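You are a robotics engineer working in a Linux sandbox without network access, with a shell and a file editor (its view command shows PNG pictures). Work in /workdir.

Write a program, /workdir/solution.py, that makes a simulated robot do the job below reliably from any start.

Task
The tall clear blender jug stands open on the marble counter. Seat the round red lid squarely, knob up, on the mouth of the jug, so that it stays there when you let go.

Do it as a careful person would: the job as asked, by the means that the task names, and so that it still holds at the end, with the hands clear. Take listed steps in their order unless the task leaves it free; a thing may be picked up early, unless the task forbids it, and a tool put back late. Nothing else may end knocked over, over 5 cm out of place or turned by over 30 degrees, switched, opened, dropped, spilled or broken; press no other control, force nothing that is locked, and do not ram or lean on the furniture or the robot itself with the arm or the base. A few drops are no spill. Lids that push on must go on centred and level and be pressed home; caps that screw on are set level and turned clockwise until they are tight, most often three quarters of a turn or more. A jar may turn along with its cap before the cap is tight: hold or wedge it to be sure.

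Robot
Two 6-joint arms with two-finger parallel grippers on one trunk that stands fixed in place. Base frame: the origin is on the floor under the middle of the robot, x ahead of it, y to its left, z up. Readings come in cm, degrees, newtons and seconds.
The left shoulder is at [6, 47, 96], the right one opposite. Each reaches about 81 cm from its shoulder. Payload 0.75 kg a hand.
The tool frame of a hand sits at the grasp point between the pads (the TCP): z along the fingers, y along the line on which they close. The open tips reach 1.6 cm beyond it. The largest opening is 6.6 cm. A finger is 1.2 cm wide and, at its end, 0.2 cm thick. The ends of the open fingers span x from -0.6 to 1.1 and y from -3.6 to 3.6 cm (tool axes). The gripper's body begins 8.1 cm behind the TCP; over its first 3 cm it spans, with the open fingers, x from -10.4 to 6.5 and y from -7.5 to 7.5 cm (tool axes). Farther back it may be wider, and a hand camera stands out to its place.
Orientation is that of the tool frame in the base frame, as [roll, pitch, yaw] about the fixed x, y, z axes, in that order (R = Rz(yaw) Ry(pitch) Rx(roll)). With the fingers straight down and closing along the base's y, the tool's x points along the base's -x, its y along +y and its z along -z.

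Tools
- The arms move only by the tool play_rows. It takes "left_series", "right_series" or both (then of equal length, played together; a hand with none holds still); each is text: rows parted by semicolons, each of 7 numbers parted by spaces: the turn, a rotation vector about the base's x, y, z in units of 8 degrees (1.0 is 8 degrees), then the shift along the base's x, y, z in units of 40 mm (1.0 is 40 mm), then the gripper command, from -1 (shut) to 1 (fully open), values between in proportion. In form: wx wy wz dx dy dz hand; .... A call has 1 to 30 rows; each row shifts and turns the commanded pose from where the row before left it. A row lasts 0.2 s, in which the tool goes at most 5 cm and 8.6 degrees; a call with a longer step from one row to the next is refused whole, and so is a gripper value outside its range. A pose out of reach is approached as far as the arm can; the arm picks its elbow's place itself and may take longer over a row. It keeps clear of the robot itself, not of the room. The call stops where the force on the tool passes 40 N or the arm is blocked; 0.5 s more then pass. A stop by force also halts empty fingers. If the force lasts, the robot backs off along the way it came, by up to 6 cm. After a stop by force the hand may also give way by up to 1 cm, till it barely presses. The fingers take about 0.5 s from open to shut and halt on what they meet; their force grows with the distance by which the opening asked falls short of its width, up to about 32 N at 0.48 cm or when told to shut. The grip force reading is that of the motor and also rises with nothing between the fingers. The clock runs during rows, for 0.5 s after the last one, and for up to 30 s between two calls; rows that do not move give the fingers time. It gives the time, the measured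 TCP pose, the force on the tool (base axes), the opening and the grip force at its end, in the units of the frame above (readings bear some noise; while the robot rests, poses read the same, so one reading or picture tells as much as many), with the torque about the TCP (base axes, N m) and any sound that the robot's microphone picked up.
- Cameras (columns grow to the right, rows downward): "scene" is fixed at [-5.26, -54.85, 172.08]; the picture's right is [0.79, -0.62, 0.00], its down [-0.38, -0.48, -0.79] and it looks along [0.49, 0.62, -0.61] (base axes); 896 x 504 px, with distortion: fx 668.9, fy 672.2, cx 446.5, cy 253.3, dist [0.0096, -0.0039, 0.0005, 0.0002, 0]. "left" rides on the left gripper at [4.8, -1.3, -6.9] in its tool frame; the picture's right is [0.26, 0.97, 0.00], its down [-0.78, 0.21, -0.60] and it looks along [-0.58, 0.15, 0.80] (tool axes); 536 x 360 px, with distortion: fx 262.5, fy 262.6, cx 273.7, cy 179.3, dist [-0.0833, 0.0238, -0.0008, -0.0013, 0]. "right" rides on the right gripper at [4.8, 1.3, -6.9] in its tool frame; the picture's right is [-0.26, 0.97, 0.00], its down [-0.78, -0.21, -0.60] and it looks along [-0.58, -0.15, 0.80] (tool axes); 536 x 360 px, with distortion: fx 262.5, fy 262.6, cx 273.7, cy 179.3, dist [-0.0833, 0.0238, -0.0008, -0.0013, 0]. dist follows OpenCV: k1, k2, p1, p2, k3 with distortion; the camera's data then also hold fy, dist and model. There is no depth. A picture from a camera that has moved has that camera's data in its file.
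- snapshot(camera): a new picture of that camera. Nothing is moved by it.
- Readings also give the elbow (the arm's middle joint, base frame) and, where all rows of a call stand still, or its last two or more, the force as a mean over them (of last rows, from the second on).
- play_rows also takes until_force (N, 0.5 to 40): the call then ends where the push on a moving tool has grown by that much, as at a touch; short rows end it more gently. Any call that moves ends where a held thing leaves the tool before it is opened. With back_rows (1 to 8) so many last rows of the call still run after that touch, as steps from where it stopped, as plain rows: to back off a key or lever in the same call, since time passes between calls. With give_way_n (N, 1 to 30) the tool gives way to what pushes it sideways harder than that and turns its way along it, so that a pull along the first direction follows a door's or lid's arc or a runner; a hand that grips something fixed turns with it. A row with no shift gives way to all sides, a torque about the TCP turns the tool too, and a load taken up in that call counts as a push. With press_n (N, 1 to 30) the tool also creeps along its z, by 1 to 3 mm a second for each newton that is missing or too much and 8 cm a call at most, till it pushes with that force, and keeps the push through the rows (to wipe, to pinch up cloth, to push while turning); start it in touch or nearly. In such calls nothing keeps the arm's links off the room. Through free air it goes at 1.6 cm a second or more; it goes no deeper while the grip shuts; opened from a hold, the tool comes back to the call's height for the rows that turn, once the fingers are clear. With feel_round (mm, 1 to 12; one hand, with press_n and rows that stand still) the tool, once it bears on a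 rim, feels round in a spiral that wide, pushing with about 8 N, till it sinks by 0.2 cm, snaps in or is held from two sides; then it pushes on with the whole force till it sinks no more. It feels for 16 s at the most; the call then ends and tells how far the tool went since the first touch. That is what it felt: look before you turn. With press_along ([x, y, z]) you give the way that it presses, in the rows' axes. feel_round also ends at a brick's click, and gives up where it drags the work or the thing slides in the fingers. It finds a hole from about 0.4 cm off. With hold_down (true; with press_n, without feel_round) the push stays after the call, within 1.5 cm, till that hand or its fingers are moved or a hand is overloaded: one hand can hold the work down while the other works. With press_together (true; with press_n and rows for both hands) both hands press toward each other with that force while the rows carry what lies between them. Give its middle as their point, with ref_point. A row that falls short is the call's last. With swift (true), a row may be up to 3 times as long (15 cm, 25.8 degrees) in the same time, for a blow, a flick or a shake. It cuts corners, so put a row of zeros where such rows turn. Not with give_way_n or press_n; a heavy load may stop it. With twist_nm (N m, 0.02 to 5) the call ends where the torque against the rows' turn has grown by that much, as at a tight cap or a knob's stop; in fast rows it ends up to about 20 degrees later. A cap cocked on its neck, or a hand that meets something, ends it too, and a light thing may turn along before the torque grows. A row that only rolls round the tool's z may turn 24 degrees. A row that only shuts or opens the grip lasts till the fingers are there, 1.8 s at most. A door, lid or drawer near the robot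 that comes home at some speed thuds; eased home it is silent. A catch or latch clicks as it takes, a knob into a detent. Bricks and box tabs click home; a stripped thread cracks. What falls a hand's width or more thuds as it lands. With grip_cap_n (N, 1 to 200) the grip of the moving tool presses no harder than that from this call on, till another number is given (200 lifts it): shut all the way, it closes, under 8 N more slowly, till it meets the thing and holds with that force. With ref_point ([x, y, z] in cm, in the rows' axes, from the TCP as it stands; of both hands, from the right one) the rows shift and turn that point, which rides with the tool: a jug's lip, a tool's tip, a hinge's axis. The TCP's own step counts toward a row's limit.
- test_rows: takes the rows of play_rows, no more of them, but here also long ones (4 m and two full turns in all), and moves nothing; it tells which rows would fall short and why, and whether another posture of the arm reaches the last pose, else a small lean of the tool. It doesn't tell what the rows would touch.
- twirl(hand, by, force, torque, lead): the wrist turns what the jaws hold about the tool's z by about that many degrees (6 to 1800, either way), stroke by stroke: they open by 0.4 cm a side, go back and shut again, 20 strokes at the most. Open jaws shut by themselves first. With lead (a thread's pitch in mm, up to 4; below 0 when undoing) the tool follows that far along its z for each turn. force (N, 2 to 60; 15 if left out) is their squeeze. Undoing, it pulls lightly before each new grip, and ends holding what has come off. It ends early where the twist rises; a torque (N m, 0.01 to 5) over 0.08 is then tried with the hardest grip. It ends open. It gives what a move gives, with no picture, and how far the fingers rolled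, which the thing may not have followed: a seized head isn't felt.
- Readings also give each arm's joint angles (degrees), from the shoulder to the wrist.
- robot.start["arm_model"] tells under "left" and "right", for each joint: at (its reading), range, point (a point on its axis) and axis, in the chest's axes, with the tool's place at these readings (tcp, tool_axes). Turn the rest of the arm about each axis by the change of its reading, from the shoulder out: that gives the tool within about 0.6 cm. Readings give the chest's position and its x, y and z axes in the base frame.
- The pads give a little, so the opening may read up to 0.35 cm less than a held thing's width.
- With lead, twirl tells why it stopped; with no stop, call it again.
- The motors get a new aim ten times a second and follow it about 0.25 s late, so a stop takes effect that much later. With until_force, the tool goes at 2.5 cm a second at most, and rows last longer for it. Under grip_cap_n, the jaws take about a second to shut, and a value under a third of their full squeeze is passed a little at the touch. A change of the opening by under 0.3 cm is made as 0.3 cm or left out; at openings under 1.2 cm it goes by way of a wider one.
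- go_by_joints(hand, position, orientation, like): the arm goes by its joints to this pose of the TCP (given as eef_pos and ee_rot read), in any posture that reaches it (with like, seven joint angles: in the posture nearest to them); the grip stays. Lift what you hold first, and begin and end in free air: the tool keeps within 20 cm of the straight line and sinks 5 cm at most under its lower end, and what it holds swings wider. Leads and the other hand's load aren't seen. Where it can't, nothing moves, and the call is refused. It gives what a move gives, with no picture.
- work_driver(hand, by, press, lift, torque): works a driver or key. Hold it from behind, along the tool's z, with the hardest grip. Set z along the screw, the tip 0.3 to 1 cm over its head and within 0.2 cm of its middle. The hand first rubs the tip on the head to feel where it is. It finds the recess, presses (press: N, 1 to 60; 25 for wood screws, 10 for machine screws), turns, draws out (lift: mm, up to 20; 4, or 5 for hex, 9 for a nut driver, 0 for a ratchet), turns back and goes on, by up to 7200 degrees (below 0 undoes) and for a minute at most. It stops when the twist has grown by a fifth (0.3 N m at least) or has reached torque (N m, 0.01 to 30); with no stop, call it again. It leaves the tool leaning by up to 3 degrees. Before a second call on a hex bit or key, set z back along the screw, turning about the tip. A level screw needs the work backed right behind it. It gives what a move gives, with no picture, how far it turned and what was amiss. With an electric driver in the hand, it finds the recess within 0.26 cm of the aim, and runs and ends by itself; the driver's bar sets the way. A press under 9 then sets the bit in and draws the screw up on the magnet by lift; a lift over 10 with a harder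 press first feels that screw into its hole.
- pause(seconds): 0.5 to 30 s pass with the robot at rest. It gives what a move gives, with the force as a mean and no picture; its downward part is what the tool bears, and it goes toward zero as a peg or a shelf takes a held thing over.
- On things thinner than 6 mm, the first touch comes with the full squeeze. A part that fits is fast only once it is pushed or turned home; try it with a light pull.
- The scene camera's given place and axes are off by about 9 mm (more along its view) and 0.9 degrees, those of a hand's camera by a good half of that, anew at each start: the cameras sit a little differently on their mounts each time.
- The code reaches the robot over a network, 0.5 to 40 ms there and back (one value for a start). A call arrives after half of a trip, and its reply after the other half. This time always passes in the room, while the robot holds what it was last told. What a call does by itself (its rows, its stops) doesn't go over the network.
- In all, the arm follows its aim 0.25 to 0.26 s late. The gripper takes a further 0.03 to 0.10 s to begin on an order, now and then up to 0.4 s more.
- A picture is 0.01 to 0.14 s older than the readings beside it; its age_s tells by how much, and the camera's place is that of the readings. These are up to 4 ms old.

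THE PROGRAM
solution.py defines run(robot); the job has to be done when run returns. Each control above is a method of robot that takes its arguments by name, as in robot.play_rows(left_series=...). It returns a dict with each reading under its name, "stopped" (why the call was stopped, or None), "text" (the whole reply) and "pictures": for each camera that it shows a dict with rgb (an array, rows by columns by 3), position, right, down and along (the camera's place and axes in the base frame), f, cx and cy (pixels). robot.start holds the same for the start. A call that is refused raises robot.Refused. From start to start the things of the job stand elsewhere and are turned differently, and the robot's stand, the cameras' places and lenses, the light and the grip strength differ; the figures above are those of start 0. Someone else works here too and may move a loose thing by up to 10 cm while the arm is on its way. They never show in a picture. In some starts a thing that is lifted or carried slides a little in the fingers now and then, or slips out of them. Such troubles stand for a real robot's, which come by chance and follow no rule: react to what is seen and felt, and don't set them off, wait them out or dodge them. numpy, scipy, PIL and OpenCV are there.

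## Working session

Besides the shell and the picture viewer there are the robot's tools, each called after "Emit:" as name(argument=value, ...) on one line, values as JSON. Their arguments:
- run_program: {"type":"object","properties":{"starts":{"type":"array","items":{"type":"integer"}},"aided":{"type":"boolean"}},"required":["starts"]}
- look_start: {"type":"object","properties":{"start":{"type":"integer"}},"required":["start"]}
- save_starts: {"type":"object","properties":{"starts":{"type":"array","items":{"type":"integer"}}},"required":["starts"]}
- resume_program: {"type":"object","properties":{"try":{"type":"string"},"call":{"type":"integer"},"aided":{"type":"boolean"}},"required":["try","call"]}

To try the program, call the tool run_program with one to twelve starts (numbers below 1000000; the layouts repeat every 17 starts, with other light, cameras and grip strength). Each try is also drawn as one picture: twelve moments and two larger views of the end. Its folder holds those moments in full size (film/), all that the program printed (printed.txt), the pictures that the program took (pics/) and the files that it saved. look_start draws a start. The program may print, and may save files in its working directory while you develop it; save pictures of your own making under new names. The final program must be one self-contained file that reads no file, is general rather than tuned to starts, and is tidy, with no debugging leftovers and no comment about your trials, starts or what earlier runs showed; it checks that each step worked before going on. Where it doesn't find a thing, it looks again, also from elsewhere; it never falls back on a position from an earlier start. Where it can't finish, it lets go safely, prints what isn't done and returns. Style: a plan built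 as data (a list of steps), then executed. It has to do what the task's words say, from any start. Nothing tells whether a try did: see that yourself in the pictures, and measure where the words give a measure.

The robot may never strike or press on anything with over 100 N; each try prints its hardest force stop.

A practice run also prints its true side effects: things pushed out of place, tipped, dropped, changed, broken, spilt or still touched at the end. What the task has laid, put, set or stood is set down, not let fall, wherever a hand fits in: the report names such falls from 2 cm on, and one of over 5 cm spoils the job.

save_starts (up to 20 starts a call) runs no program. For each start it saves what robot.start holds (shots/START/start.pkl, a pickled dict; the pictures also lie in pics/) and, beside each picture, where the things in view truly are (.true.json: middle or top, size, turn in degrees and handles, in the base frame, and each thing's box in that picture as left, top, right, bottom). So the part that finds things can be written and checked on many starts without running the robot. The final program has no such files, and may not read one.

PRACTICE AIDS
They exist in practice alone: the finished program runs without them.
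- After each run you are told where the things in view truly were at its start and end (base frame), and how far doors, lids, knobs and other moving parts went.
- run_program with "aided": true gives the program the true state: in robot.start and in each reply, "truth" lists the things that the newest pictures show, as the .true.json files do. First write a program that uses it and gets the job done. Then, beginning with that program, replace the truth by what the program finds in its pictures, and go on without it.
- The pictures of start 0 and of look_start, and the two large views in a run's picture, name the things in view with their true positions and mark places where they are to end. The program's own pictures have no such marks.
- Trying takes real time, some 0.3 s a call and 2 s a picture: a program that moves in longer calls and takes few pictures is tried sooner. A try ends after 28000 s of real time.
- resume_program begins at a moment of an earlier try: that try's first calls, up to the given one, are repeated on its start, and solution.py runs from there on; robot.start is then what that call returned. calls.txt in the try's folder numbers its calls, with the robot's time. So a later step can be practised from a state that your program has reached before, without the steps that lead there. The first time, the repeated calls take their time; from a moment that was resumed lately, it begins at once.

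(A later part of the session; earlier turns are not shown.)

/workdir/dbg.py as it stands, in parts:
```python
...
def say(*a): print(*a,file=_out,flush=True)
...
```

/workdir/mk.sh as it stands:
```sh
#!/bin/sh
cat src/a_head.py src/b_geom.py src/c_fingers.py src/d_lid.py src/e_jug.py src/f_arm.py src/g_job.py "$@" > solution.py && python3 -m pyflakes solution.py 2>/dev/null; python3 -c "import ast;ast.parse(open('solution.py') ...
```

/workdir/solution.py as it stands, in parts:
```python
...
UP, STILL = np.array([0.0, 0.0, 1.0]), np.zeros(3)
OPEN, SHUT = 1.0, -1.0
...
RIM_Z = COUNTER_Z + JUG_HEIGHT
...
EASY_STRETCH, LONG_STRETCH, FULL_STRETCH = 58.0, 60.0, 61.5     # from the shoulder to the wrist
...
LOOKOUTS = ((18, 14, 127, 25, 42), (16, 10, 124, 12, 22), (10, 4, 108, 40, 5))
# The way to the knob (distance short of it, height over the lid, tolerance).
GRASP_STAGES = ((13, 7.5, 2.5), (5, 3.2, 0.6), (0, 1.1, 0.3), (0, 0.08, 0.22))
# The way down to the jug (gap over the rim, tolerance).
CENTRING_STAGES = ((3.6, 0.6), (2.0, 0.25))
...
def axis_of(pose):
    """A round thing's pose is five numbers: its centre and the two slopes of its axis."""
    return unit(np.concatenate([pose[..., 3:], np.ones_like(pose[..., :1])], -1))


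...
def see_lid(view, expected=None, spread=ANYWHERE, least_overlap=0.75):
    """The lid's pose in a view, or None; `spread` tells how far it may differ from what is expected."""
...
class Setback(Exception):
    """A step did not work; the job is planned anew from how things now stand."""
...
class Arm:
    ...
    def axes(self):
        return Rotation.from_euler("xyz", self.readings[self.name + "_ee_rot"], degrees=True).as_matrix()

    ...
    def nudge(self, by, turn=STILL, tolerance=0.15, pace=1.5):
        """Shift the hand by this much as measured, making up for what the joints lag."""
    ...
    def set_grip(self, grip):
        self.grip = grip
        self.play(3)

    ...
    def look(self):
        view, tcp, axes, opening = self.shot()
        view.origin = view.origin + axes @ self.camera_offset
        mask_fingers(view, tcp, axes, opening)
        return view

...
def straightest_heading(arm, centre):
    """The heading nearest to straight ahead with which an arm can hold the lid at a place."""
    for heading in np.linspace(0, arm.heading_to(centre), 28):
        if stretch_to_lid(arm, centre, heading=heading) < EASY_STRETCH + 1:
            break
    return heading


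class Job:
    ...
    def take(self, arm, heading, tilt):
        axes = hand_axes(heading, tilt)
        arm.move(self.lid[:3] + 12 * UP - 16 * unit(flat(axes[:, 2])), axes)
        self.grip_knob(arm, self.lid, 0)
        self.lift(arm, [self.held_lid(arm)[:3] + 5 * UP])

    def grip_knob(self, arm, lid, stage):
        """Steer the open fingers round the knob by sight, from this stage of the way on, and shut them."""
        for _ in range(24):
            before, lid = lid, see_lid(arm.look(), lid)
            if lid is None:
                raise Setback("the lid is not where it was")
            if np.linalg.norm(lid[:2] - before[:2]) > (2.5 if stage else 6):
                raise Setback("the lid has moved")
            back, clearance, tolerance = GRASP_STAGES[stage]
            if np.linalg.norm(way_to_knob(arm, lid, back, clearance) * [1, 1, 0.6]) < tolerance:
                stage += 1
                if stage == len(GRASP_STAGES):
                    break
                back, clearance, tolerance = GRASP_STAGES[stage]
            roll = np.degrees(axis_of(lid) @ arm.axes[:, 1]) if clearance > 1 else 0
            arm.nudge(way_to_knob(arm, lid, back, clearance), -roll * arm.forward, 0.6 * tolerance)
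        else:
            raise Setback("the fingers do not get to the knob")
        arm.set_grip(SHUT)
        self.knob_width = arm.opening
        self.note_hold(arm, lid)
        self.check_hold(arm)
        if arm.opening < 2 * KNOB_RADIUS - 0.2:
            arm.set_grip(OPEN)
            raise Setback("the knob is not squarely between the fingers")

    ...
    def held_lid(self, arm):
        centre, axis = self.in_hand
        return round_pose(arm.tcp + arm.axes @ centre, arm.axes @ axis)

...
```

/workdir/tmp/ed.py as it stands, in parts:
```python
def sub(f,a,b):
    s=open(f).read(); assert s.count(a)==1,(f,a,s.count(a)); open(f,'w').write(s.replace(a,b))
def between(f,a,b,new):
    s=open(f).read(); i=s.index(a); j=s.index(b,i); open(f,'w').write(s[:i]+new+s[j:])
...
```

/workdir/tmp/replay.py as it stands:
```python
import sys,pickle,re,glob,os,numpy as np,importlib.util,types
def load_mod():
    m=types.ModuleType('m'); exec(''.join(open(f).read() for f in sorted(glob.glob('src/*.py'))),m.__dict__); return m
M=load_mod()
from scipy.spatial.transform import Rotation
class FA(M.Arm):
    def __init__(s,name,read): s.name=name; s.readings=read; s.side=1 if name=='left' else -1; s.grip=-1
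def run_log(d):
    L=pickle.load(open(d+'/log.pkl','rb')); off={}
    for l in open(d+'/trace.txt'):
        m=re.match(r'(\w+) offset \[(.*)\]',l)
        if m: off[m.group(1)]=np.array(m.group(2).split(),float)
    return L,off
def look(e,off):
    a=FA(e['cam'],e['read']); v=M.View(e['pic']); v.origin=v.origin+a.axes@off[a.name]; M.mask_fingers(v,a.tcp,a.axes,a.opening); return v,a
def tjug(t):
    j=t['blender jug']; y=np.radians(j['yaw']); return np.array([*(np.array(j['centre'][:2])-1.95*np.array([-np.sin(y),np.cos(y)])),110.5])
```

```bash
cd /workdir && cat src/f_arm*
```

```text
# ------------------------------------------------------------------- the arms

class Setback(Exception):
    """A step did not work; the job is planned anew from how things now stand."""


def hand_axes(heading, tilt):
    """Tool axes for fingers that point along a heading, raised by `tilt` from straight down."""
    heading, tilt = np.radians([heading, tilt])
    z = np.array([np.sin(tilt) * np.cos(heading), np.sin(tilt) * np.sin(heading), -np.cos(tilt)])
    y = np.array([-np.sin(heading), np.cos(heading), 0.0])
    return np.column_stack([np.cross(y, z), y, z])


class Arm:
    """One arm with its hand camera. The soft joints trail their commands, so every move is
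    reckoned from the measured pose."""

    def __init__(self, robot, readings, name):
        self.robot, self.readings, self.name = robot, readings, name
        self.side = 1 if name == "left" else -1
        self.shoulder = np.array(readings["chest position"]) + robot.start["arm_model"][name]["point"][1]
        self.grip = OPEN
        self.camera_offset = np.zeros(3)
        self.heard_snap = False

    @property
    def tcp(self):
        return np.array(self.readings[self.name + "_eef_pos"], float)

    @property
    def axes(self):
        return Rotation.from_euler("xyz", self.readings[self.name + "_ee_rot"], degrees=True).as_matrix()

    @property
    def opening(self):
        return self.readings[self.name + "_opening"]

    @property
    def holding(self):
        return self.grip == SHUT and self.opening > 1.5 * KNOB_RADIUS

    @property
    def forward(self):
        return unit(flat(self.axes[:, 2]))

    def heading_to(self, point):
        return np.degrees(np.arctan2(*(point[:2] - self.shoulder[:2])[::-1]))

    def stretch(self, position, axes):
        """The distance from the shoulder to the wrist with the hand at this pose."""
        return np.linalg.norm(position - WRIST_TO_TCP * axes[:, 2] - self.shoulder)

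    def play(self, count, by=STILL, turn=STILL, **options):
        """Shift (cm) and turn (rotation vector, degrees) in equal rows; tells what stopped them."""
        row = " ".join(f"{v:.5f}" for v in (*(turn / 8 / count), *(by / 4 / count), self.grip))
        reply = self.robot.play_rows(**{self.name + "_series": ";".join([row] * count)}, **options)
        self.readings.update(reply)
        sounds = str(reply.get("heard"))
        self.heard_snap |= "snap" in sounds or "click" in sounds
        return reply["stopped"]

    def shift(self, by, turn=STILL, pace=1.5):
        """Go straight, by about `pace` cm a row at most."""
        count = int(max(np.linalg.norm(by) / pace, np.linalg.norm(turn) / (2 * pace))) + 1
        stopped = self.play(min(count, 30), by, turn)
        if stopped:
            raise Setback(f"the {self.name} arm {stopped}")

    def turn_to(self, axes):
        return Rotation.from_matrix(axes @ self.axes.T).as_rotvec(degrees=True)

    def move(self, position, axes=None, pace=3.0):
        self.shift(position - self.tcp, STILL if axes is None else self.turn_to(axes), pace)

    def nudge(self, by, turn=STILL, tolerance=0.15, pace=1.5):
        """Shift the hand by this much as measured, making up for what the joints lag."""
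        goal = self.tcp + by
        self.shift(by if np.linalg.norm(by) > 1 else 0.7 * by, turn, pace)
        for _ in range(5):
            miss = goal - self.tcp
            if np.linalg.norm(miss) < tolerance:
                break
            self.shift(0.6 * miss)

    def lower(self, by):
        """Sink the last few millimetres in small steps, holding to the line down to the goal."""
        goal = self.tcp + by
        for _ in range(int(-by[2] / 0.2) + 3):
            miss = goal - self.tcp
            if miss[2] > -0.05:
                break
            self.shift(0.7 * flat(miss) + max(miss[2], -0.2) * UP)

    def set_down(self):
        """Sink until what is held bears on something."""
        for _ in range(10):
            height = self.tcp[2]
            self.play(8, press_n=6, press_along=[0, 0, -1])
            if height - self.tcp[2] < 0.15:
                return
        raise Setback("the lid finds nothing to stand on")

    def press(self):
        """Press straight down, ever harder, and ease off; tells whether a snap was heard. The hand
        is steered to keep its place and lean, so that it does not pull the work aside."""
        place, axes, depth = self.tcp, self.axes, 0.0
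        self.heard_snap = False
        while not self.heard_snap and depth < PRESS_DEPTH + place[2] - self.tcp[2]:
            if place[2] - self.tcp[2] > 2:
                raise Setback("the lid finds nothing to stand on")
            turn = self.turn_to(axes) + PRESS_TURN * np.cross(UP, self.forward)
            if self.play(2, flat(place - self.tcp) - PRESS_STEP * UP, turn):
                return self.heard_snap
            depth += PRESS_STEP
        self.play(6, -2 * UP, until_force=0.5)      # a stop at a touch takes the load off
        return self.heard_snap

    def set_grip(self, grip):
        self.grip = grip
        self.play(3)

    def shot(self, picture=None):
        picture = picture or self.robot.snapshot(camera=self.name)["pictures"][self.name]
        return View(picture), self.tcp, self.axes, self.opening

    def look(self):
        view, tcp, axes, opening = self.shot()
        view.origin = view.origin + axes @ self.camera_offset
        mask_fingers(view, tcp, axes, opening)
        return view
```

```bash
cd /workdir && cat src/d_lid* src/e_jug* dbg.py; cat tmp/sum3.py; cat tmp/ed.py
```

```text
# ------------------------------------------------------------- seeing the lid

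def red_mask(view):
    red, green, blue = np.moveaxis(blurred(view.rgb, 0.8), -1, 0)
    excess = red - np.maximum(green, blue)
    mask = (excess > 25) & (excess > 0.36 * red) & (green - blue < 0.3 * excess) & (view.hidden == 0)
    return cv2.morphologyEx(mask.astype(np.uint8), cv2.MORPH_OPEN, np.ones((3, 3), np.uint8))


def mask_lid(view):
    view.hidden |= cv2.dilate(red_mask(view), np.ones((11, 11), np.uint8))


def red_outlines(view):
    """The outlines of the largest red patches, to a fraction of a pixel. Dim patches are
    passed over: they are mirror images in the doors of the appliances."""
    mask = red_mask(view)
    redness = blurred(view.rgb @ np.float32([1, -0.5, -0.5]), 0.7)
    soft = blurred(mask, 2.5)
    slopes = [cv2.Sobel(soft, cv2.CV_32F, *order) for order in ((1, 0), (0, 1))]
    contours = cv2.findContours(mask, cv2.RETR_EXTERNAL, cv2.CHAIN_APPROX_NONE)[0]
    for contour in sorted(contours, key=cv2.contourArea, reverse=True)[:3]:
        pixels = contour[::1 + len(contour) // 400, 0].astype(float)
        normals = -unit(np.stack([sample(slope, pixels) for slope in slopes], -1))
        steps = np.arange(-4, 4.1, 0.5)
        profile = sample(redness, pixels[:, None] + steps[:, None] * normals[:, None])
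        fall = np.maximum(profile[:, :-1] - profile[:, 1:], 0)
        weight = np.maximum(fall - 0.4 * fall.max(1, keepdims=True), 0) + 1e-9
        pixels = pixels + (weight @ (steps[1:] - 0.25) / weight.sum(1))[:, None] * normals
        crisp = fall.sum(1) > 0.45 * profile.max(1)
        free = view.shows(pixels, 4) & view.shows(pixels + 3 * normals, 0)
        patch = cv2.fillPoly(np.zeros_like(mask), [contour], 1) > 0
        if patch.sum() > 300 and np.percentile(view.rgb[patch, 0], 80) > 105 and (crisp & free).sum() > 40:
            yield pixels[crisp & free], contour[:, 0].astype(float)


def lid_hulls(view, pose):
    """The outlines of the lid's disc and of its knob on the picture plane."""
    parts = ((LID_RADIUS, 0, LID_THICKNESS), (KNOB_RADIUS, LID_THICKNESS, KNOB_TOP))
    for radius, low, high in parts:
        points = view.to_plane(np.vstack([ring(pose, radius, low), ring(pose, radius, high)]))
        yield points[cv2.convexHull(points.astype(np.float32), returnPoints=False)[:, 0]]


def beyond_lid(view, pose, plane_points):
    """How many pixels outside (+) or inside (-) the lid's outline these points lie."""
    distances = []
    for hull in lid_hulls(view, pose):
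        normals = unit(np.roll(hull, -1, 0) - hull)[:, ::-1] * [1, -1]
        distances.append((plane_points @ normals.T - (hull * normals).sum(1)).max(1))
    return np.minimum(*distances) * view.focal[0]


def fit_lid(view, outline, start, expected, spread):
    """Fit the lid's pose (centre of its underside) to an outline. Points that lie well inside
    the fit count little, since things in front of the lid cut into its outline."""
    points = view.undistort(outline)
    pose = start
    for inner, outer in ((12, 40), (3, 6), (0.8, 0.8)):
        def misfit(x):
            distance = beyond_lid(view, x, points)
            scale = np.where(distance < 0, inner, outer)
            robust = np.sign(distance) * scale * np.sqrt(np.log1p((distance / scale) ** 2))
            return np.r_[robust * 4 / np.sqrt(inner * len(points)), (x - expected) / spread]
        pose = least_squares(misfit, pose, x_scale=[1, 1, 1, 0.1, 0.1], xtol=1e-5, max_nfev=40).x
    return pose, np.abs(beyond_lid(view, pose, points)) < 1.5


def lid_overlap(view, pose, contour):
    """How well the lid at this pose and the red patch cover each other, from 0 to 1."""
    step = 2 + int(np.sqrt(cv2.contourArea(contour.astype(np.float32))) / 40)
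    pixels = np.mgrid[0:view.size[0]:step, 0:view.size[1]:step].reshape(2, -1).T
    pixels = pixels[view.shows(pixels)]
    patch = cv2.fillPoly(np.zeros_like(view.hidden), [contour.astype(np.int32)], 1)
    red = patch[pixels[:, 1], pixels[:, 0]] > 0
    lid = beyond_lid(view, pose, view.undistort(pixels)) < 0
    return (red & lid).sum() / max((red | lid).sum(), 1)


def lid_guesses(view, contour, expected):
    """Poses to begin a fit from: the expected one, the same moved into line with the red patch,
    and the patch's place at the heights of everything the lid may rest on."""
    rays = view.rays(contour)
    if expected is not None:
        yield expected
        sight = expected[:3] + LID_THICKNESS / 2 * UP - view.origin
        for farness in (1, 1.1, 0.9):
            yield expected + np.r_[unit(rays.mean(0)) * np.linalg.norm(sight) * farness - sight, 0, 0]
    for height in SUPPORTS if expected is None else expected[2:3]:
        distances = (height + LID_THICKNESS - view.origin[2]) / rays[:, 2]
        ahead = (distances > 0) & (distances < 200)
        if ahead.mean() > 0.7:
            middle = np.median(view.origin + rays[ahead] * distances[ahead, None], 0)
            yield round_pose([*middle[:2], height])


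def see_lid(view, expected=None, spread=ANYWHERE, least_overlap=0.75):
    """The lid's pose in a view, or None; `spread` tells how far it may differ from what is expected."""
    best, best_merit = None, 0
    for outline, contour in red_outlines(view):
        for start in lid_guesses(view, contour, expected):
            prior = start if expected is None else expected
            pose, on_outline = fit_lid(view, outline, start, prior, spread)
            plausible = np.all(np.abs(pose - prior) < 2 * spread + 1) and degrees_between(axis_of(pose), UP) < 30
            plausible &= pose[0] < FARTHEST_X and abs(pose[1]) < WIDEST_Y and on_outline.mean() > 0.4
            overlap = lid_overlap(view, pose, contour) if plausible else 0
            if overlap > least_overlap and overlap + on_outline.mean() > best_merit:
                best, best_merit = pose, overlap + on_outline.mean()
            if best_merit > 1.75:
                return best
    return best

# ------------------------------------------------------------- seeing the jug

def jug_outline(view, pose, rim_count, side_count, radius=RIM_RADIUS):
    """Pixels and outward normals round the rim (near half first), then down the jug's two sides.
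    A jug's pose is that of its rim."""
    centre, axis = pose[..., None, :3], axis_of(pose)[..., None, :]
    sight = view.origin - centre
    above = (sight * axis).sum(-1, keepdims=True)
    near = unit(sight - above * axis)
    across = np.cross(axis, near)
    angles = ((np.arange(rim_count) + 0.5) / rim_count - 0.25)[:, None] * 2 * np.pi
    radial = np.cos(angles) * near + np.sin(angles) * across
    points, tangents = [centre + radius * radial], [np.cross(radial, axis)]
    grazing = np.clip((radius + TAPER * above) / (sight * near).sum(-1, keepdims=True), -0.99, 0.99)
    depths = np.linspace(0.5, 0.6 * JUG_HEIGHT, side_count)[:, None]
    for side in (1, -1):
        radial = grazing * near + side * np.sqrt(1 - grazing ** 2) * across
        down = -axis - TAPER * radial
        points.append(centre + radius * radial + depths * down)
        tangents.append(np.broadcast_to(side * down, points[-1].shape))
    return view.curve(np.concatenate(points, -2), np.concatenate(tangents, -2))


def line_maps(view):
    """For each direction and pixel, from 0 to 1, whether a line or edge runs there.
    A faint line counts as much as a bold one, for the jug is clear."""
    shade = view.rgb.mean(2)
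    y, x = np.mgrid[-10:11, -10:11]
    strength = []
    for angle in np.arange(DIRECTIONS) * np.pi / DIRECTIONS:
        across, along = x * np.cos(angle) + y * np.sin(angle), y * np.cos(angle) - x * np.sin(angle)
        bell = np.exp(-across ** 2 / 2 - along ** 2 / 32)
        bell /= bell.sum()
        edge, ridge = across * bell, (1 - across ** 2) * bell
        strength.append(np.hypot(cv2.filter2D(shade, -1, edge), cv2.filter2D(shade, -1, ridge - ridge.sum() * bell)))
    strength = np.array(strength)
    rival = maximum_filter(strength, (7, 5, 5), mode=("wrap", "nearest", "nearest"))
    return (strength / (rival + 1e-6)) ** 2 * strength ** 2 / (strength ** 2 + 0.25)


def outline_support(view, maps, poses, rim_count, side_count):
    """How well the line maps bear out each point of a jug's outline, and which points show."""
    pixels, normals = jug_outline(view, poses, rim_count, side_count)
    direction = np.round(np.arctan2(normals[..., 1], normals[..., 0]) * DIRECTIONS / np.pi).astype(int)
    u, v = np.moveaxis(np.clip(np.round(pixels), 0, view.size - 1).astype(int), -1, 0)
    return maps[direction % DIRECTIONS, v, u], view.shows(pixels)


def search_jug(view, expected, spread, count, side_count=4):
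    """The best fitting jug within `spread` of the expected pose, and its score. From close by
    the sides should count little, as streaks in the wall look just like them."""
    random = np.random.default_rng(0)
    maps = line_maps(view)

    def scores(maps, poses, *counts):
        support, shown = outline_support(view, maps, poses, *counts)
        looks_open = (unit(view.origin - poses[..., :3]) * axis_of(poses)).sum(-1) > 0.2
        return np.where(shown, support, CHANCE).mean(-1) * looks_open

    lenient = maximum_filter(maps, (1, 5, 5))
    poses = expected + random.uniform(-1, 1, (count, 5)) * spread
    rough = np.concatenate([scores(lenient, part, 24, 4) for part in np.array_split(poses, count // 10000)])
    poses = poses[np.argsort(-rough)[:300]]
    step = np.minimum(spread, [1, 1, 1, 0.06, 0.06])
    for size in (0.6, 0.5, 0.4, 0.3, 0.3, 0.2, 0.2, 0.15, 0.1, 0.1, 0.07, 0.05):
        trials = poses[:, None] + random.normal(size=(len(poses), 24, 5)) * size * step
        trials[:, 0] = poses
        trials = np.clip(trials, expected - spread, expected + spread)
        score = scores(maps, trials, 64, side_count)
        order = np.argsort(-score.max(1))[:max(len(poses) * 2 // 3, 10)]
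        poses = trials[order, score.argmax(1)[order]]
    return poses[0], score.max()


def fit_rim(view, pose):
    """Fit the rim to a fraction of a pixel. Its near half shows as a thin bright line. Along its far
    half and down the sides the wall ends at the outermost step in colour; within, it mirrors the room."""
    rim_count, side_count = 120, 24
    index = np.arange(rim_count + 2 * side_count)
    on_line = index < rim_count // 2
    usable = ~on_line | (np.abs(index - (rim_count - 2) / 4) < 0.21 * rim_count)
    colours = [blurred(view.rgb[..., channel], 0.7) for channel in range(3)]

    def outline(x):
        line = jug_outline(view, x, rim_count, side_count, RIM_RADIUS)
        edge = jug_outline(view, x, rim_count, side_count, WALL_RADIUS)
        return [np.where(on_line[:, None], a, b) for a, b in zip(line, edge)]

    for reach, slack in ((5, 1.5), (4, 0.8), (2.5, 0.5), (1.5, 0.4)):
        pixels, normals = outline(pose)
        steps = np.arange(-reach, reach + 0.01, 0.125)
        alongs = np.linspace(-2, 2, 5)[:, None, None, None] * (normals[:, None, ::-1] * [1, -1])

        def profile(shift):
            places = pixels[:, None] + (steps[:, None] + shift) * normals[:, None] + alongs
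            return np.array([sample(colour, places).mean(0) for colour in colours])

        line = (2 * profile(0) - profile(-2) - profile(2)).mean(0)
        edge = np.sqrt(((profile(-0.75) - profile(0.75)) ** 2).mean(0))
        crests = edge == maximum_filter(edge, (1, 3), mode="constant", cval=255)
        crests &= edge > np.maximum(edge.max(1, keepdims=True) / 3, FAINTEST_EDGE)
        peak = np.where(on_line, line.argmax(1), (crests * np.arange(len(steps))).argmax(1))
        strength = np.maximum(np.where(on_line, line[index, peak], edge[index, peak]), 0)
        strength *= usable & view.shows(pixels) & (peak > 0) & (peak < len(steps) - 1)
        weight, found = strength / (strength + 6), pixels + steps[peak, None] * normals

        def misfit(x):
            miss = ((outline(x)[0] - found) * normals).sum(1)
            return weight * np.sign(miss) * np.sqrt(np.log1p((miss / slack) ** 2))

        pose = least_squares(misfit, pose, x_scale=[1, 1, 1, 0.1, 0.1], xtol=1e-6, max_nfev=30).x
    return pose


def onto_plane(view, pose, point, normal=UP):
    """Where the line of sight to a thing meets the plane through a point."""
    sight = pose[:3] - view.origin
    return view.origin + sight * ((point - view.origin) @ normal) / (sight @ normal)


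# ---- development only: record calls, pictures and truth
import pickle
_out=open('trace.txt','w')
def say(*a): print(*a,file=_out,flush=True)
class Spy:
    def __init__(s,robot):
        s.robot=robot; s.start=robot.start; s.Refused=robot.Refused; s.r=dict(robot.start); s.log=[]; s.T={}; s.tag=''; s.note(robot.start); s.n=0
    def note(s,r):
        for t in r.get('truth',[]): s.T[t['name']]=t
    @property
    def lid(s): return np.array(s.T['blender lid']['centre'])
    @property
    def jug(s):
        j=s.T['blender jug']; y=np.radians(j['yaw']); return np.array([*(np.array(j['centre'][:2])-1.95*np.array([-np.sin(y),np.cos(y)])),110.5])
    def play_rows(s,**k):
        r=s.robot.play_rows(**k); s.r=r; s.n+=1
        h='left' if 'left_series' in k else 'right'
        d=np.array([[float(v) for v in row.split()] for row in k[h+'_series'].split(';')])
        say('    #%d %.1f'%(s.n,r['t']),h[0],'by',(d[:,3:6].sum(0)*4).round(2),'at',r[h+'_eef_pos'],'p%.1f'%r[h+'_ee_rot'][1],'F',r[h+'_wrist_force'],'J',[int(r[h+'_joint angles'][i]) for i in (3,4,5)],'op',r[h+'_opening'],k.get('press_n',''),('STOP '+r['stopped']) if r['stopped'] else '',('HEARD '+r['heard']) if r.get('heard') else '')
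        return r
    def snapshot(s,camera):
        r=s.robot.snapshot(camera=camera); s.note(r); s.n+=1
        seen={t['name']:t for t in r.get('truth',[]) if 'blender' in t['name']}
        s.log.append(dict(tag=s.tag,cam=camera,pic=r['pictures'][camera],truth=seen,read={k:v for k,v in s.r.items() if k not in('pictures','truth','text','arm_model')}))
        say('  snap',len(s.log)-1,'#%d'%s.n,s.tag,camera,*([] if not seen else ['lid',s.lid,s.T['blender lid'].get('tilt'),'jug',s.jug[:2].round(2),s.T['blender jug'].get('tilt')]))
        return r
    def __getattr__(s,n): return getattr(s.robot,n)
def _tagged(name,show=None):
    f=getattr(Job,name)
    def g(self,*a,**k):
        old=self.robot.tag; self.robot.tag=name
        if show is None: say('STEP',name,*[x.name if isinstance(x,Arm) else np.round(x,1).tolist() for x in a])
        try: r=f(self,*a,**k)
        except Setback as e: say('SETBACK in',name,e); raise
        finally: self.robot.tag=old
        if show: show(self,r,*a)
        return r
    setattr(Job,name,g)
def _hold(self,r,arm,*a):
    m=way_to_knob(arm,self.held_lid(arm),0,0); g=self.in_hand
    say('HOLD op',arm.opening,'miss',np.round([m@arm.forward,m@np.cross(UP,arm.forward),m[2]],2),'axis',np.degrees(np.arctan2(g[1][:2],-g[1][2])).round(1))
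def _over(self,r,*a):
    t=self.robot.lid-self.robot.jug-2*UP if self.robot.T else STILL
    say('OVER',r[0].round(2),'true',t.round(2),'turn',r[1].round(1))
for n in ('take','grip_anew','set_on_deck','put_down','watch_jug','lift','hold_over_jug','seat','let_go','confirm','clear_hands'): _tagged(n)
_tagged('calibrate',lambda s,r,a:say(a.name,'offset',a.camera_offset.round(3)))
_tagged('survey',lambda s,r,*a:say('SURVEY',s.lid[:3].round(1),s.jug.round(1)))
_tagged('find_rim',lambda s,r,*a:say('RIM',s.rim[:3].round(2),np.degrees(s.rim[3:]).round(1)))
_tagged('gauge_rim_plane',lambda s,r,*a:say('MOUTH',None if s.rim_plane is None else (s.rim_plane-s.rim).round(2)))
_tagged('jug_unmoved',lambda s,r,*a:r or say('SETBACK-ish jug shifted'))
_tagged('check_hold',_hold); _tagged('lid_over_mouth',_over)
_search=search_jug
def search_jug(*a):
    p,s=_search(*a); say('JUGSCORE %.2f'%s,p.round(2)); return p,s
_run=run
def run(robot):
    spy=Spy(robot)
    try: _run(spy)
    finally: pickle.dump(spy.log,open('log.pkl','wb'))
import sys,re,glob
for d in sum((sorted(glob.glob(a)) for a in sys.argv[1:]),[]):
    out=[]; over=None
    for l in open(d+'/trace.txt'):
        w=l.split()
        if l.startswith('STEP take'): out.append('| take %s %s %s:'%(w[2][0],w[3],w[4]))
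        elif 'held thing left' in l and l.startswith('    #'): out.append('SLIP(z %s)'%re.search(r'at \[.*?, .*?, (.*?)\]',l).group(1))
        elif l.startswith('STEP grip_anew'): out.append('REGRIP')
        elif l.startswith('STEP seat'): out.append('seat')
        elif l.startswith('STEP hold_over_jug'): out.append('over')
        elif l.startswith('HOLD'): out.append('%.1f'%-float(re.search(r'miss \[(.*?)\]',l).group(1).split()[2]))
        elif l.startswith('OVER'):
            v=[[float(x) for x in g.split()] for g in re.findall(r'\[(.*?)\]',l)]; over=v; out.append('o')
        elif l.startswith('MOUTH'): out.append('FAILEDPRESS(true %.2f %.2f; plane %s)'%(*over[1][:2],'no' if 'None' in l else 'yes'))
        elif l.startswith('SETBACK') and not (out and out[-1].startswith('SB')): out.append('SB<%s>'%' '.join(w[2:])[:70])
        elif 'HEARD snap' in l: out.append('SNAP(true %.2f %.2f; J4 %s; Fz %s)'%(*over[1][:2],re.search(r'J \[(\d+)',l).group(1),re.search(r'F \[.*?, .*?, (.*?)\]',l).group(1)))
        elif 'passed its limit' in l: out.append('40N')
    print(d[5:],' '.join(out))
def sub(f,a,b):
    s=open(f).read(); assert s.count(a)==1,(f,a,s.count(a)); open(f,'w').write(s.replace(a,b))
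def between(f,a,b,new):
    s=open(f).read(); i=s.index(a); j=s.index(b,i); open(f,'w').write(s[:i]+new+s[j:])
h,d,e,f,g='src/a_head.py','src/d_lid.py','src/e_jug.py','src/f_arm.py','src/g_job.py'
```

```bash
cd /workdir && ls runs | tail -30; for s in 200 202 204; do echo "== $s"; cat runs/028_start$s/printed.txt; done
```

```text
025_start26
026_start20
026_start21
026_start22
026_start23
026_start24
026_start28
026_start32
026_start33
027_start19
027_start21
027_start25
027_start28
027_start31
027_start32
027_start33
027_start43
028_start200
028_start201
028_start202
028_start203
028_start204
028_start205
028_start206
028_start207
028_start208
028_start209
029_start200
029_start202
029_start204
== 200
Could not take the lid: the fingers do not get to the knob.
The lid is pressed home on the jug.
== 202
Could not take the lid: the lid has moved.
Could not bring the lid over the jug: the left arm stopped in row 4 (left hand): the held thing left the tool; the commanded pose is now the measured one.
Could not take the lid: the fingers do not get to the knob.
Could not watch the jug's mouth: the jug is not where it was.
The lid is pressed home on the jug.
== 204
Could not pick up the lid: the right arm stopped in row 3 (right hand): the held thing left the tool; the commanded pose is now the measured one.
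Could not raise the lid: the left arm stopped in row 3 (left hand): the force on the tool passed its limit at 40 N (the readings are from after the stop); the commanded pose is now the measured one.
The lid is pressed home on the jug.
```

```bash
cd /workdir && cat tmp/t_un.py; python3 tmp/t_un.py runs/028_start202 190 275 2>&1 | head -60; ls runs/028_start202; sed -n 1,5p runs/028_start202/calls.txt
```

```text
import sys; sys.path.insert(0,'tmp')
from replay import *
import json
from PIL import Image
d=sys.argv[1]; lo,hi=int(sys.argv[2]),int(sys.argv[3])
for f in sorted(glob.glob(d+'/pics/*.json')):
    n=int(os.path.basename(f)[:3])
    if 'true' in f or not lo<=n<=hi: continue
    j=json.load(open(f)); print(os.path.basename(f)[:-5],np.round(j['position'],2),np.round(j['along'],3),np.round(j['right'],3))
191_left [ 38.94  15.43 113.  ] [ 0.832 -0.54   0.126] [ 0.554  0.799 -0.233]
193_left [ 38.94  15.46 113.  ] [ 0.832 -0.54   0.126] [ 0.554  0.8   -0.231]
202_scene [  5.81 -50.89 183.76] [ 0.337  0.474 -0.813] [ 0.815 -0.58   0.   ]
204_left [ 26.22  26.97 123.55] [ 0.814 -0.546 -0.198] [ 0.515  0.837 -0.186]
206_left [ 30.66  24.47 123.79] [ 0.816 -0.545 -0.192] [ 0.517  0.837 -0.177]
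208_left [ 36.4   18.95 119.09] [ 0.816 -0.545 -0.194] [ 0.517  0.837 -0.176]
211_left [ 39.66  15.31 116.97] [ 0.816 -0.546 -0.19 ] [ 0.519  0.836 -0.177]
219_left [ 39.67  15.28 115.93] [ 0.817 -0.546 -0.184] [ 0.518  0.836 -0.181]
221_left [ 39.44  15.49 115.92] [ 0.818 -0.546 -0.182] [ 0.518  0.836 -0.182]
224_left [ 39.24  15.76 115.94] [ 0.818 -0.546 -0.18 ] [ 0.517  0.836 -0.184]
226_left [ 39.06  15.91 115.95] [ 0.818 -0.546 -0.18 ] [ 0.517  0.836 -0.184]
228_left [ 38.8   16.14 115.96] [ 0.818 -0.546 -0.181] [ 0.517  0.836 -0.184]
230_left [ 38.63  16.35 115.98] [ 0.818 -0.545 -0.182] [ 0.516  0.836 -0.184]
232_left [ 38.41  16.52 116.  ] [ 0.818 -0.545 -0.183] [ 0.516  0.837 -0.184]
234_left [ 38.27  16.66 116.  ] [ 0.818 -0.545 -0.184] [ 0.516  0.836 -0.184]
236_left [ 38.09  16.81 116.01] [ 0.818 -0.545 -0.184] [ 0.516  0.836 -0.184]
240_left [ 37.88  17.02 116.  ] [ 0.818 -0.545 -0.184] [ 0.516  0.837 -0.184]
243_left [ 37.69  17.26 115.96] [ 0.818 -0.545 -0.185] [ 0.516  0.836 -0.184]
245_left [ 37.58  17.42 115.98] [ 0.818 -0.545 -0.186] [ 0.515  0.837 -0.185]
248_left [ 37.39  17.63 115.96] [ 0.818 -0.545 -0.186] [ 0.515  0.837 -0.186]
250_left [ 37.19  17.82 115.94] [ 0.818 -0.544 -0.187] [ 0.515  0.837 -0.186]
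253_left [ 37.    18.03 115.96] [ 0.818 -0.544 -0.188] [ 0.514  0.837 -0.186]
256_left [ 36.8   18.34 115.92] [ 0.818 -0.544 -0.189] [ 0.514  0.838 -0.186]
258_left [ 36.63  18.57 115.89] [ 0.818 -0.543 -0.189] [ 0.514  0.838 -0.186]
262_left [ 36.47  18.86 115.87] [ 0.818 -0.543 -0.189] [ 0.513  0.838 -0.186]
265_left [ 36.36  19.2  115.82] [ 0.818 -0.543 -0.19 ] [ 0.513  0.838 -0.186]
268_left [ 36.03  19.49 115.81] [ 0.817 -0.543 -0.192] [ 0.513  0.838 -0.185]
calls.txt
film
film.png
pics
printed.txt
solution.py
1 1.5 s play_rows
2 3.7 s play_rows
3 3.7 s snapshot
4 6.0 s play_rows
5 7.6 s play_rows
```

```bash
cd /workdir && cat > tmp/e29.py <<'EOF'
import sys; sys.path.insert(0,'tmp')
from ed import *
sub(h,'''# The way to the knob (distance short of it, height over the lid, tolerance).
GRASP_STAGES = ((13, 7.5, 2.5), (5, 3.2, 0.6), (0, 1.1, 0.3), (0, 0.08, 0.22))
''','''# The way to the knob (distance short of it, height over the lid, tolerances sideways and in height).
# The last is lenient sideways: fingertips that shift while they touch the lid drag it along.
GRASP_STAGES = ((13, 7.5, 2.5, 4), (5, 3.2, 0.6, 1), (0, 1.1, 0.3, 0.5), (0, 0.08, 0.6, 0.3))
''')
between(g,'''        """Steer the open fingers round the knob by sight''','''        arm.set_grip(SHUT)''','''        """Steer the open fingers round the knob by sight, from this stage of the way on, and shut them.
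        The joints stick and slip, so a stage's tolerances widen with every look that is spent on it."""
        leniency = 1.0
        for _ in range(24):
            before, lid = lid, see_lid(arm.look(), lid)
            if lid is None:
                raise Setback("the lid is not where it was")
            if np.linalg.norm(lid[:2] - before[:2]) > (2.5 if stage else 6):
                raise Setback("the lid has moved")
            back, clearance, aside, above = GRASP_STAGES[stage]
            if np.linalg.norm(way_to_knob(arm, lid, back, clearance) / [aside, aside, above]) > leniency:
                leniency += 0.15
            elif stage + 1 < len(GRASP_STAGES):
                stage, leniency = stage + 1, 1.0
            else:
                break
            back, clearance, aside, above = GRASP_STAGES[stage]
            roll = np.degrees(axis_of(lid) @ arm.axes[:, 1]) if clearance > 1 else 0
            arm.nudge(way_to_knob(arm, lid, back, clearance), -roll * arm.forward, 0.55 * min(aside, above))
        else:
            raise Setback("the fingers do not get to the knob")
''')
sub(g,'< EASY_STRETCH + 1:','< EASY_STRETCH - 1:')
sub(g,'''        self.grip_knob(arm, self.lid, 0)
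''','''        self.grip_knob(arm, self.lid, 0)
        if self.lid[2] == RIM_Z:
            self.jug = np.r_[self.held_lid(arm)[:2], RIM_Z]
''')
EOF
python3 tmp/e29.py && cat >> dbg.py <<'EOF'
_way=way_to_knob
def way_to_knob(arm,lid,back,clearance):
    w=_way(arm,lid,back,clearance)
    if clearance in (1.1,0.08): say('   WAY',clearance,np.round([w@arm.forward,w@np.cross(UP,arm.forward),w[2]],2))
    return w
EOF
./mk.sh dbg.py && python3 -c "import ast;ast.parse(open('solution.py').read())" && sed -n '/def grip_knob/,/def grip_is_shallow/p' solution.py
```

```text
    def grip_knob(self, arm, lid, stage):
        """Steer the open fingers round the knob by sight, from this stage of the way on, and shut them.
        The joints stick and slip, so a stage's tolerances widen with every look that is spent on it."""
        leniency = 1.0
        for _ in range(24):
            before, lid = lid, see_lid(arm.look(), lid)
            if lid is None:
                raise Setback("the lid is not where it was")
            if np.linalg.norm(lid[:2] - before[:2]) > (2.5 if stage else 6):
                raise Setback("the lid has moved")
            back, clearance, aside, above = GRASP_STAGES[stage]
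            if np.linalg.norm(way_to_knob(arm, lid, back, clearance) / [aside, aside, above]) > leniency:
                leniency += 0.15
            elif stage + 1 < len(GRASP_STAGES):
                stage, leniency = stage + 1, 1.0
            else:
                break
            back, clearance, aside, above = GRASP_STAGES[stage]
            roll = np.degrees(axis_of(lid) @ arm.axes[:, 1]) if clearance > 1 else 0
            arm.nudge(way_to_knob(arm, lid, back, clearance), -roll * arm.forward, 0.55 * min(aside, above))
        else:
            raise Setback("the fingers do not get to the knob")
        arm.set_grip(SHUT)
        self.knob_width = arm.opening
        self.note_hold(arm, lid)
        self.check_hold(arm)
        if arm.opening < 2 * KNOB_RADIUS - 0.2:
            arm.set_grip(OPEN)
            raise Setback("the knob is not squarely between the fingers")

    def grip_is_shallow(self, arm):
```

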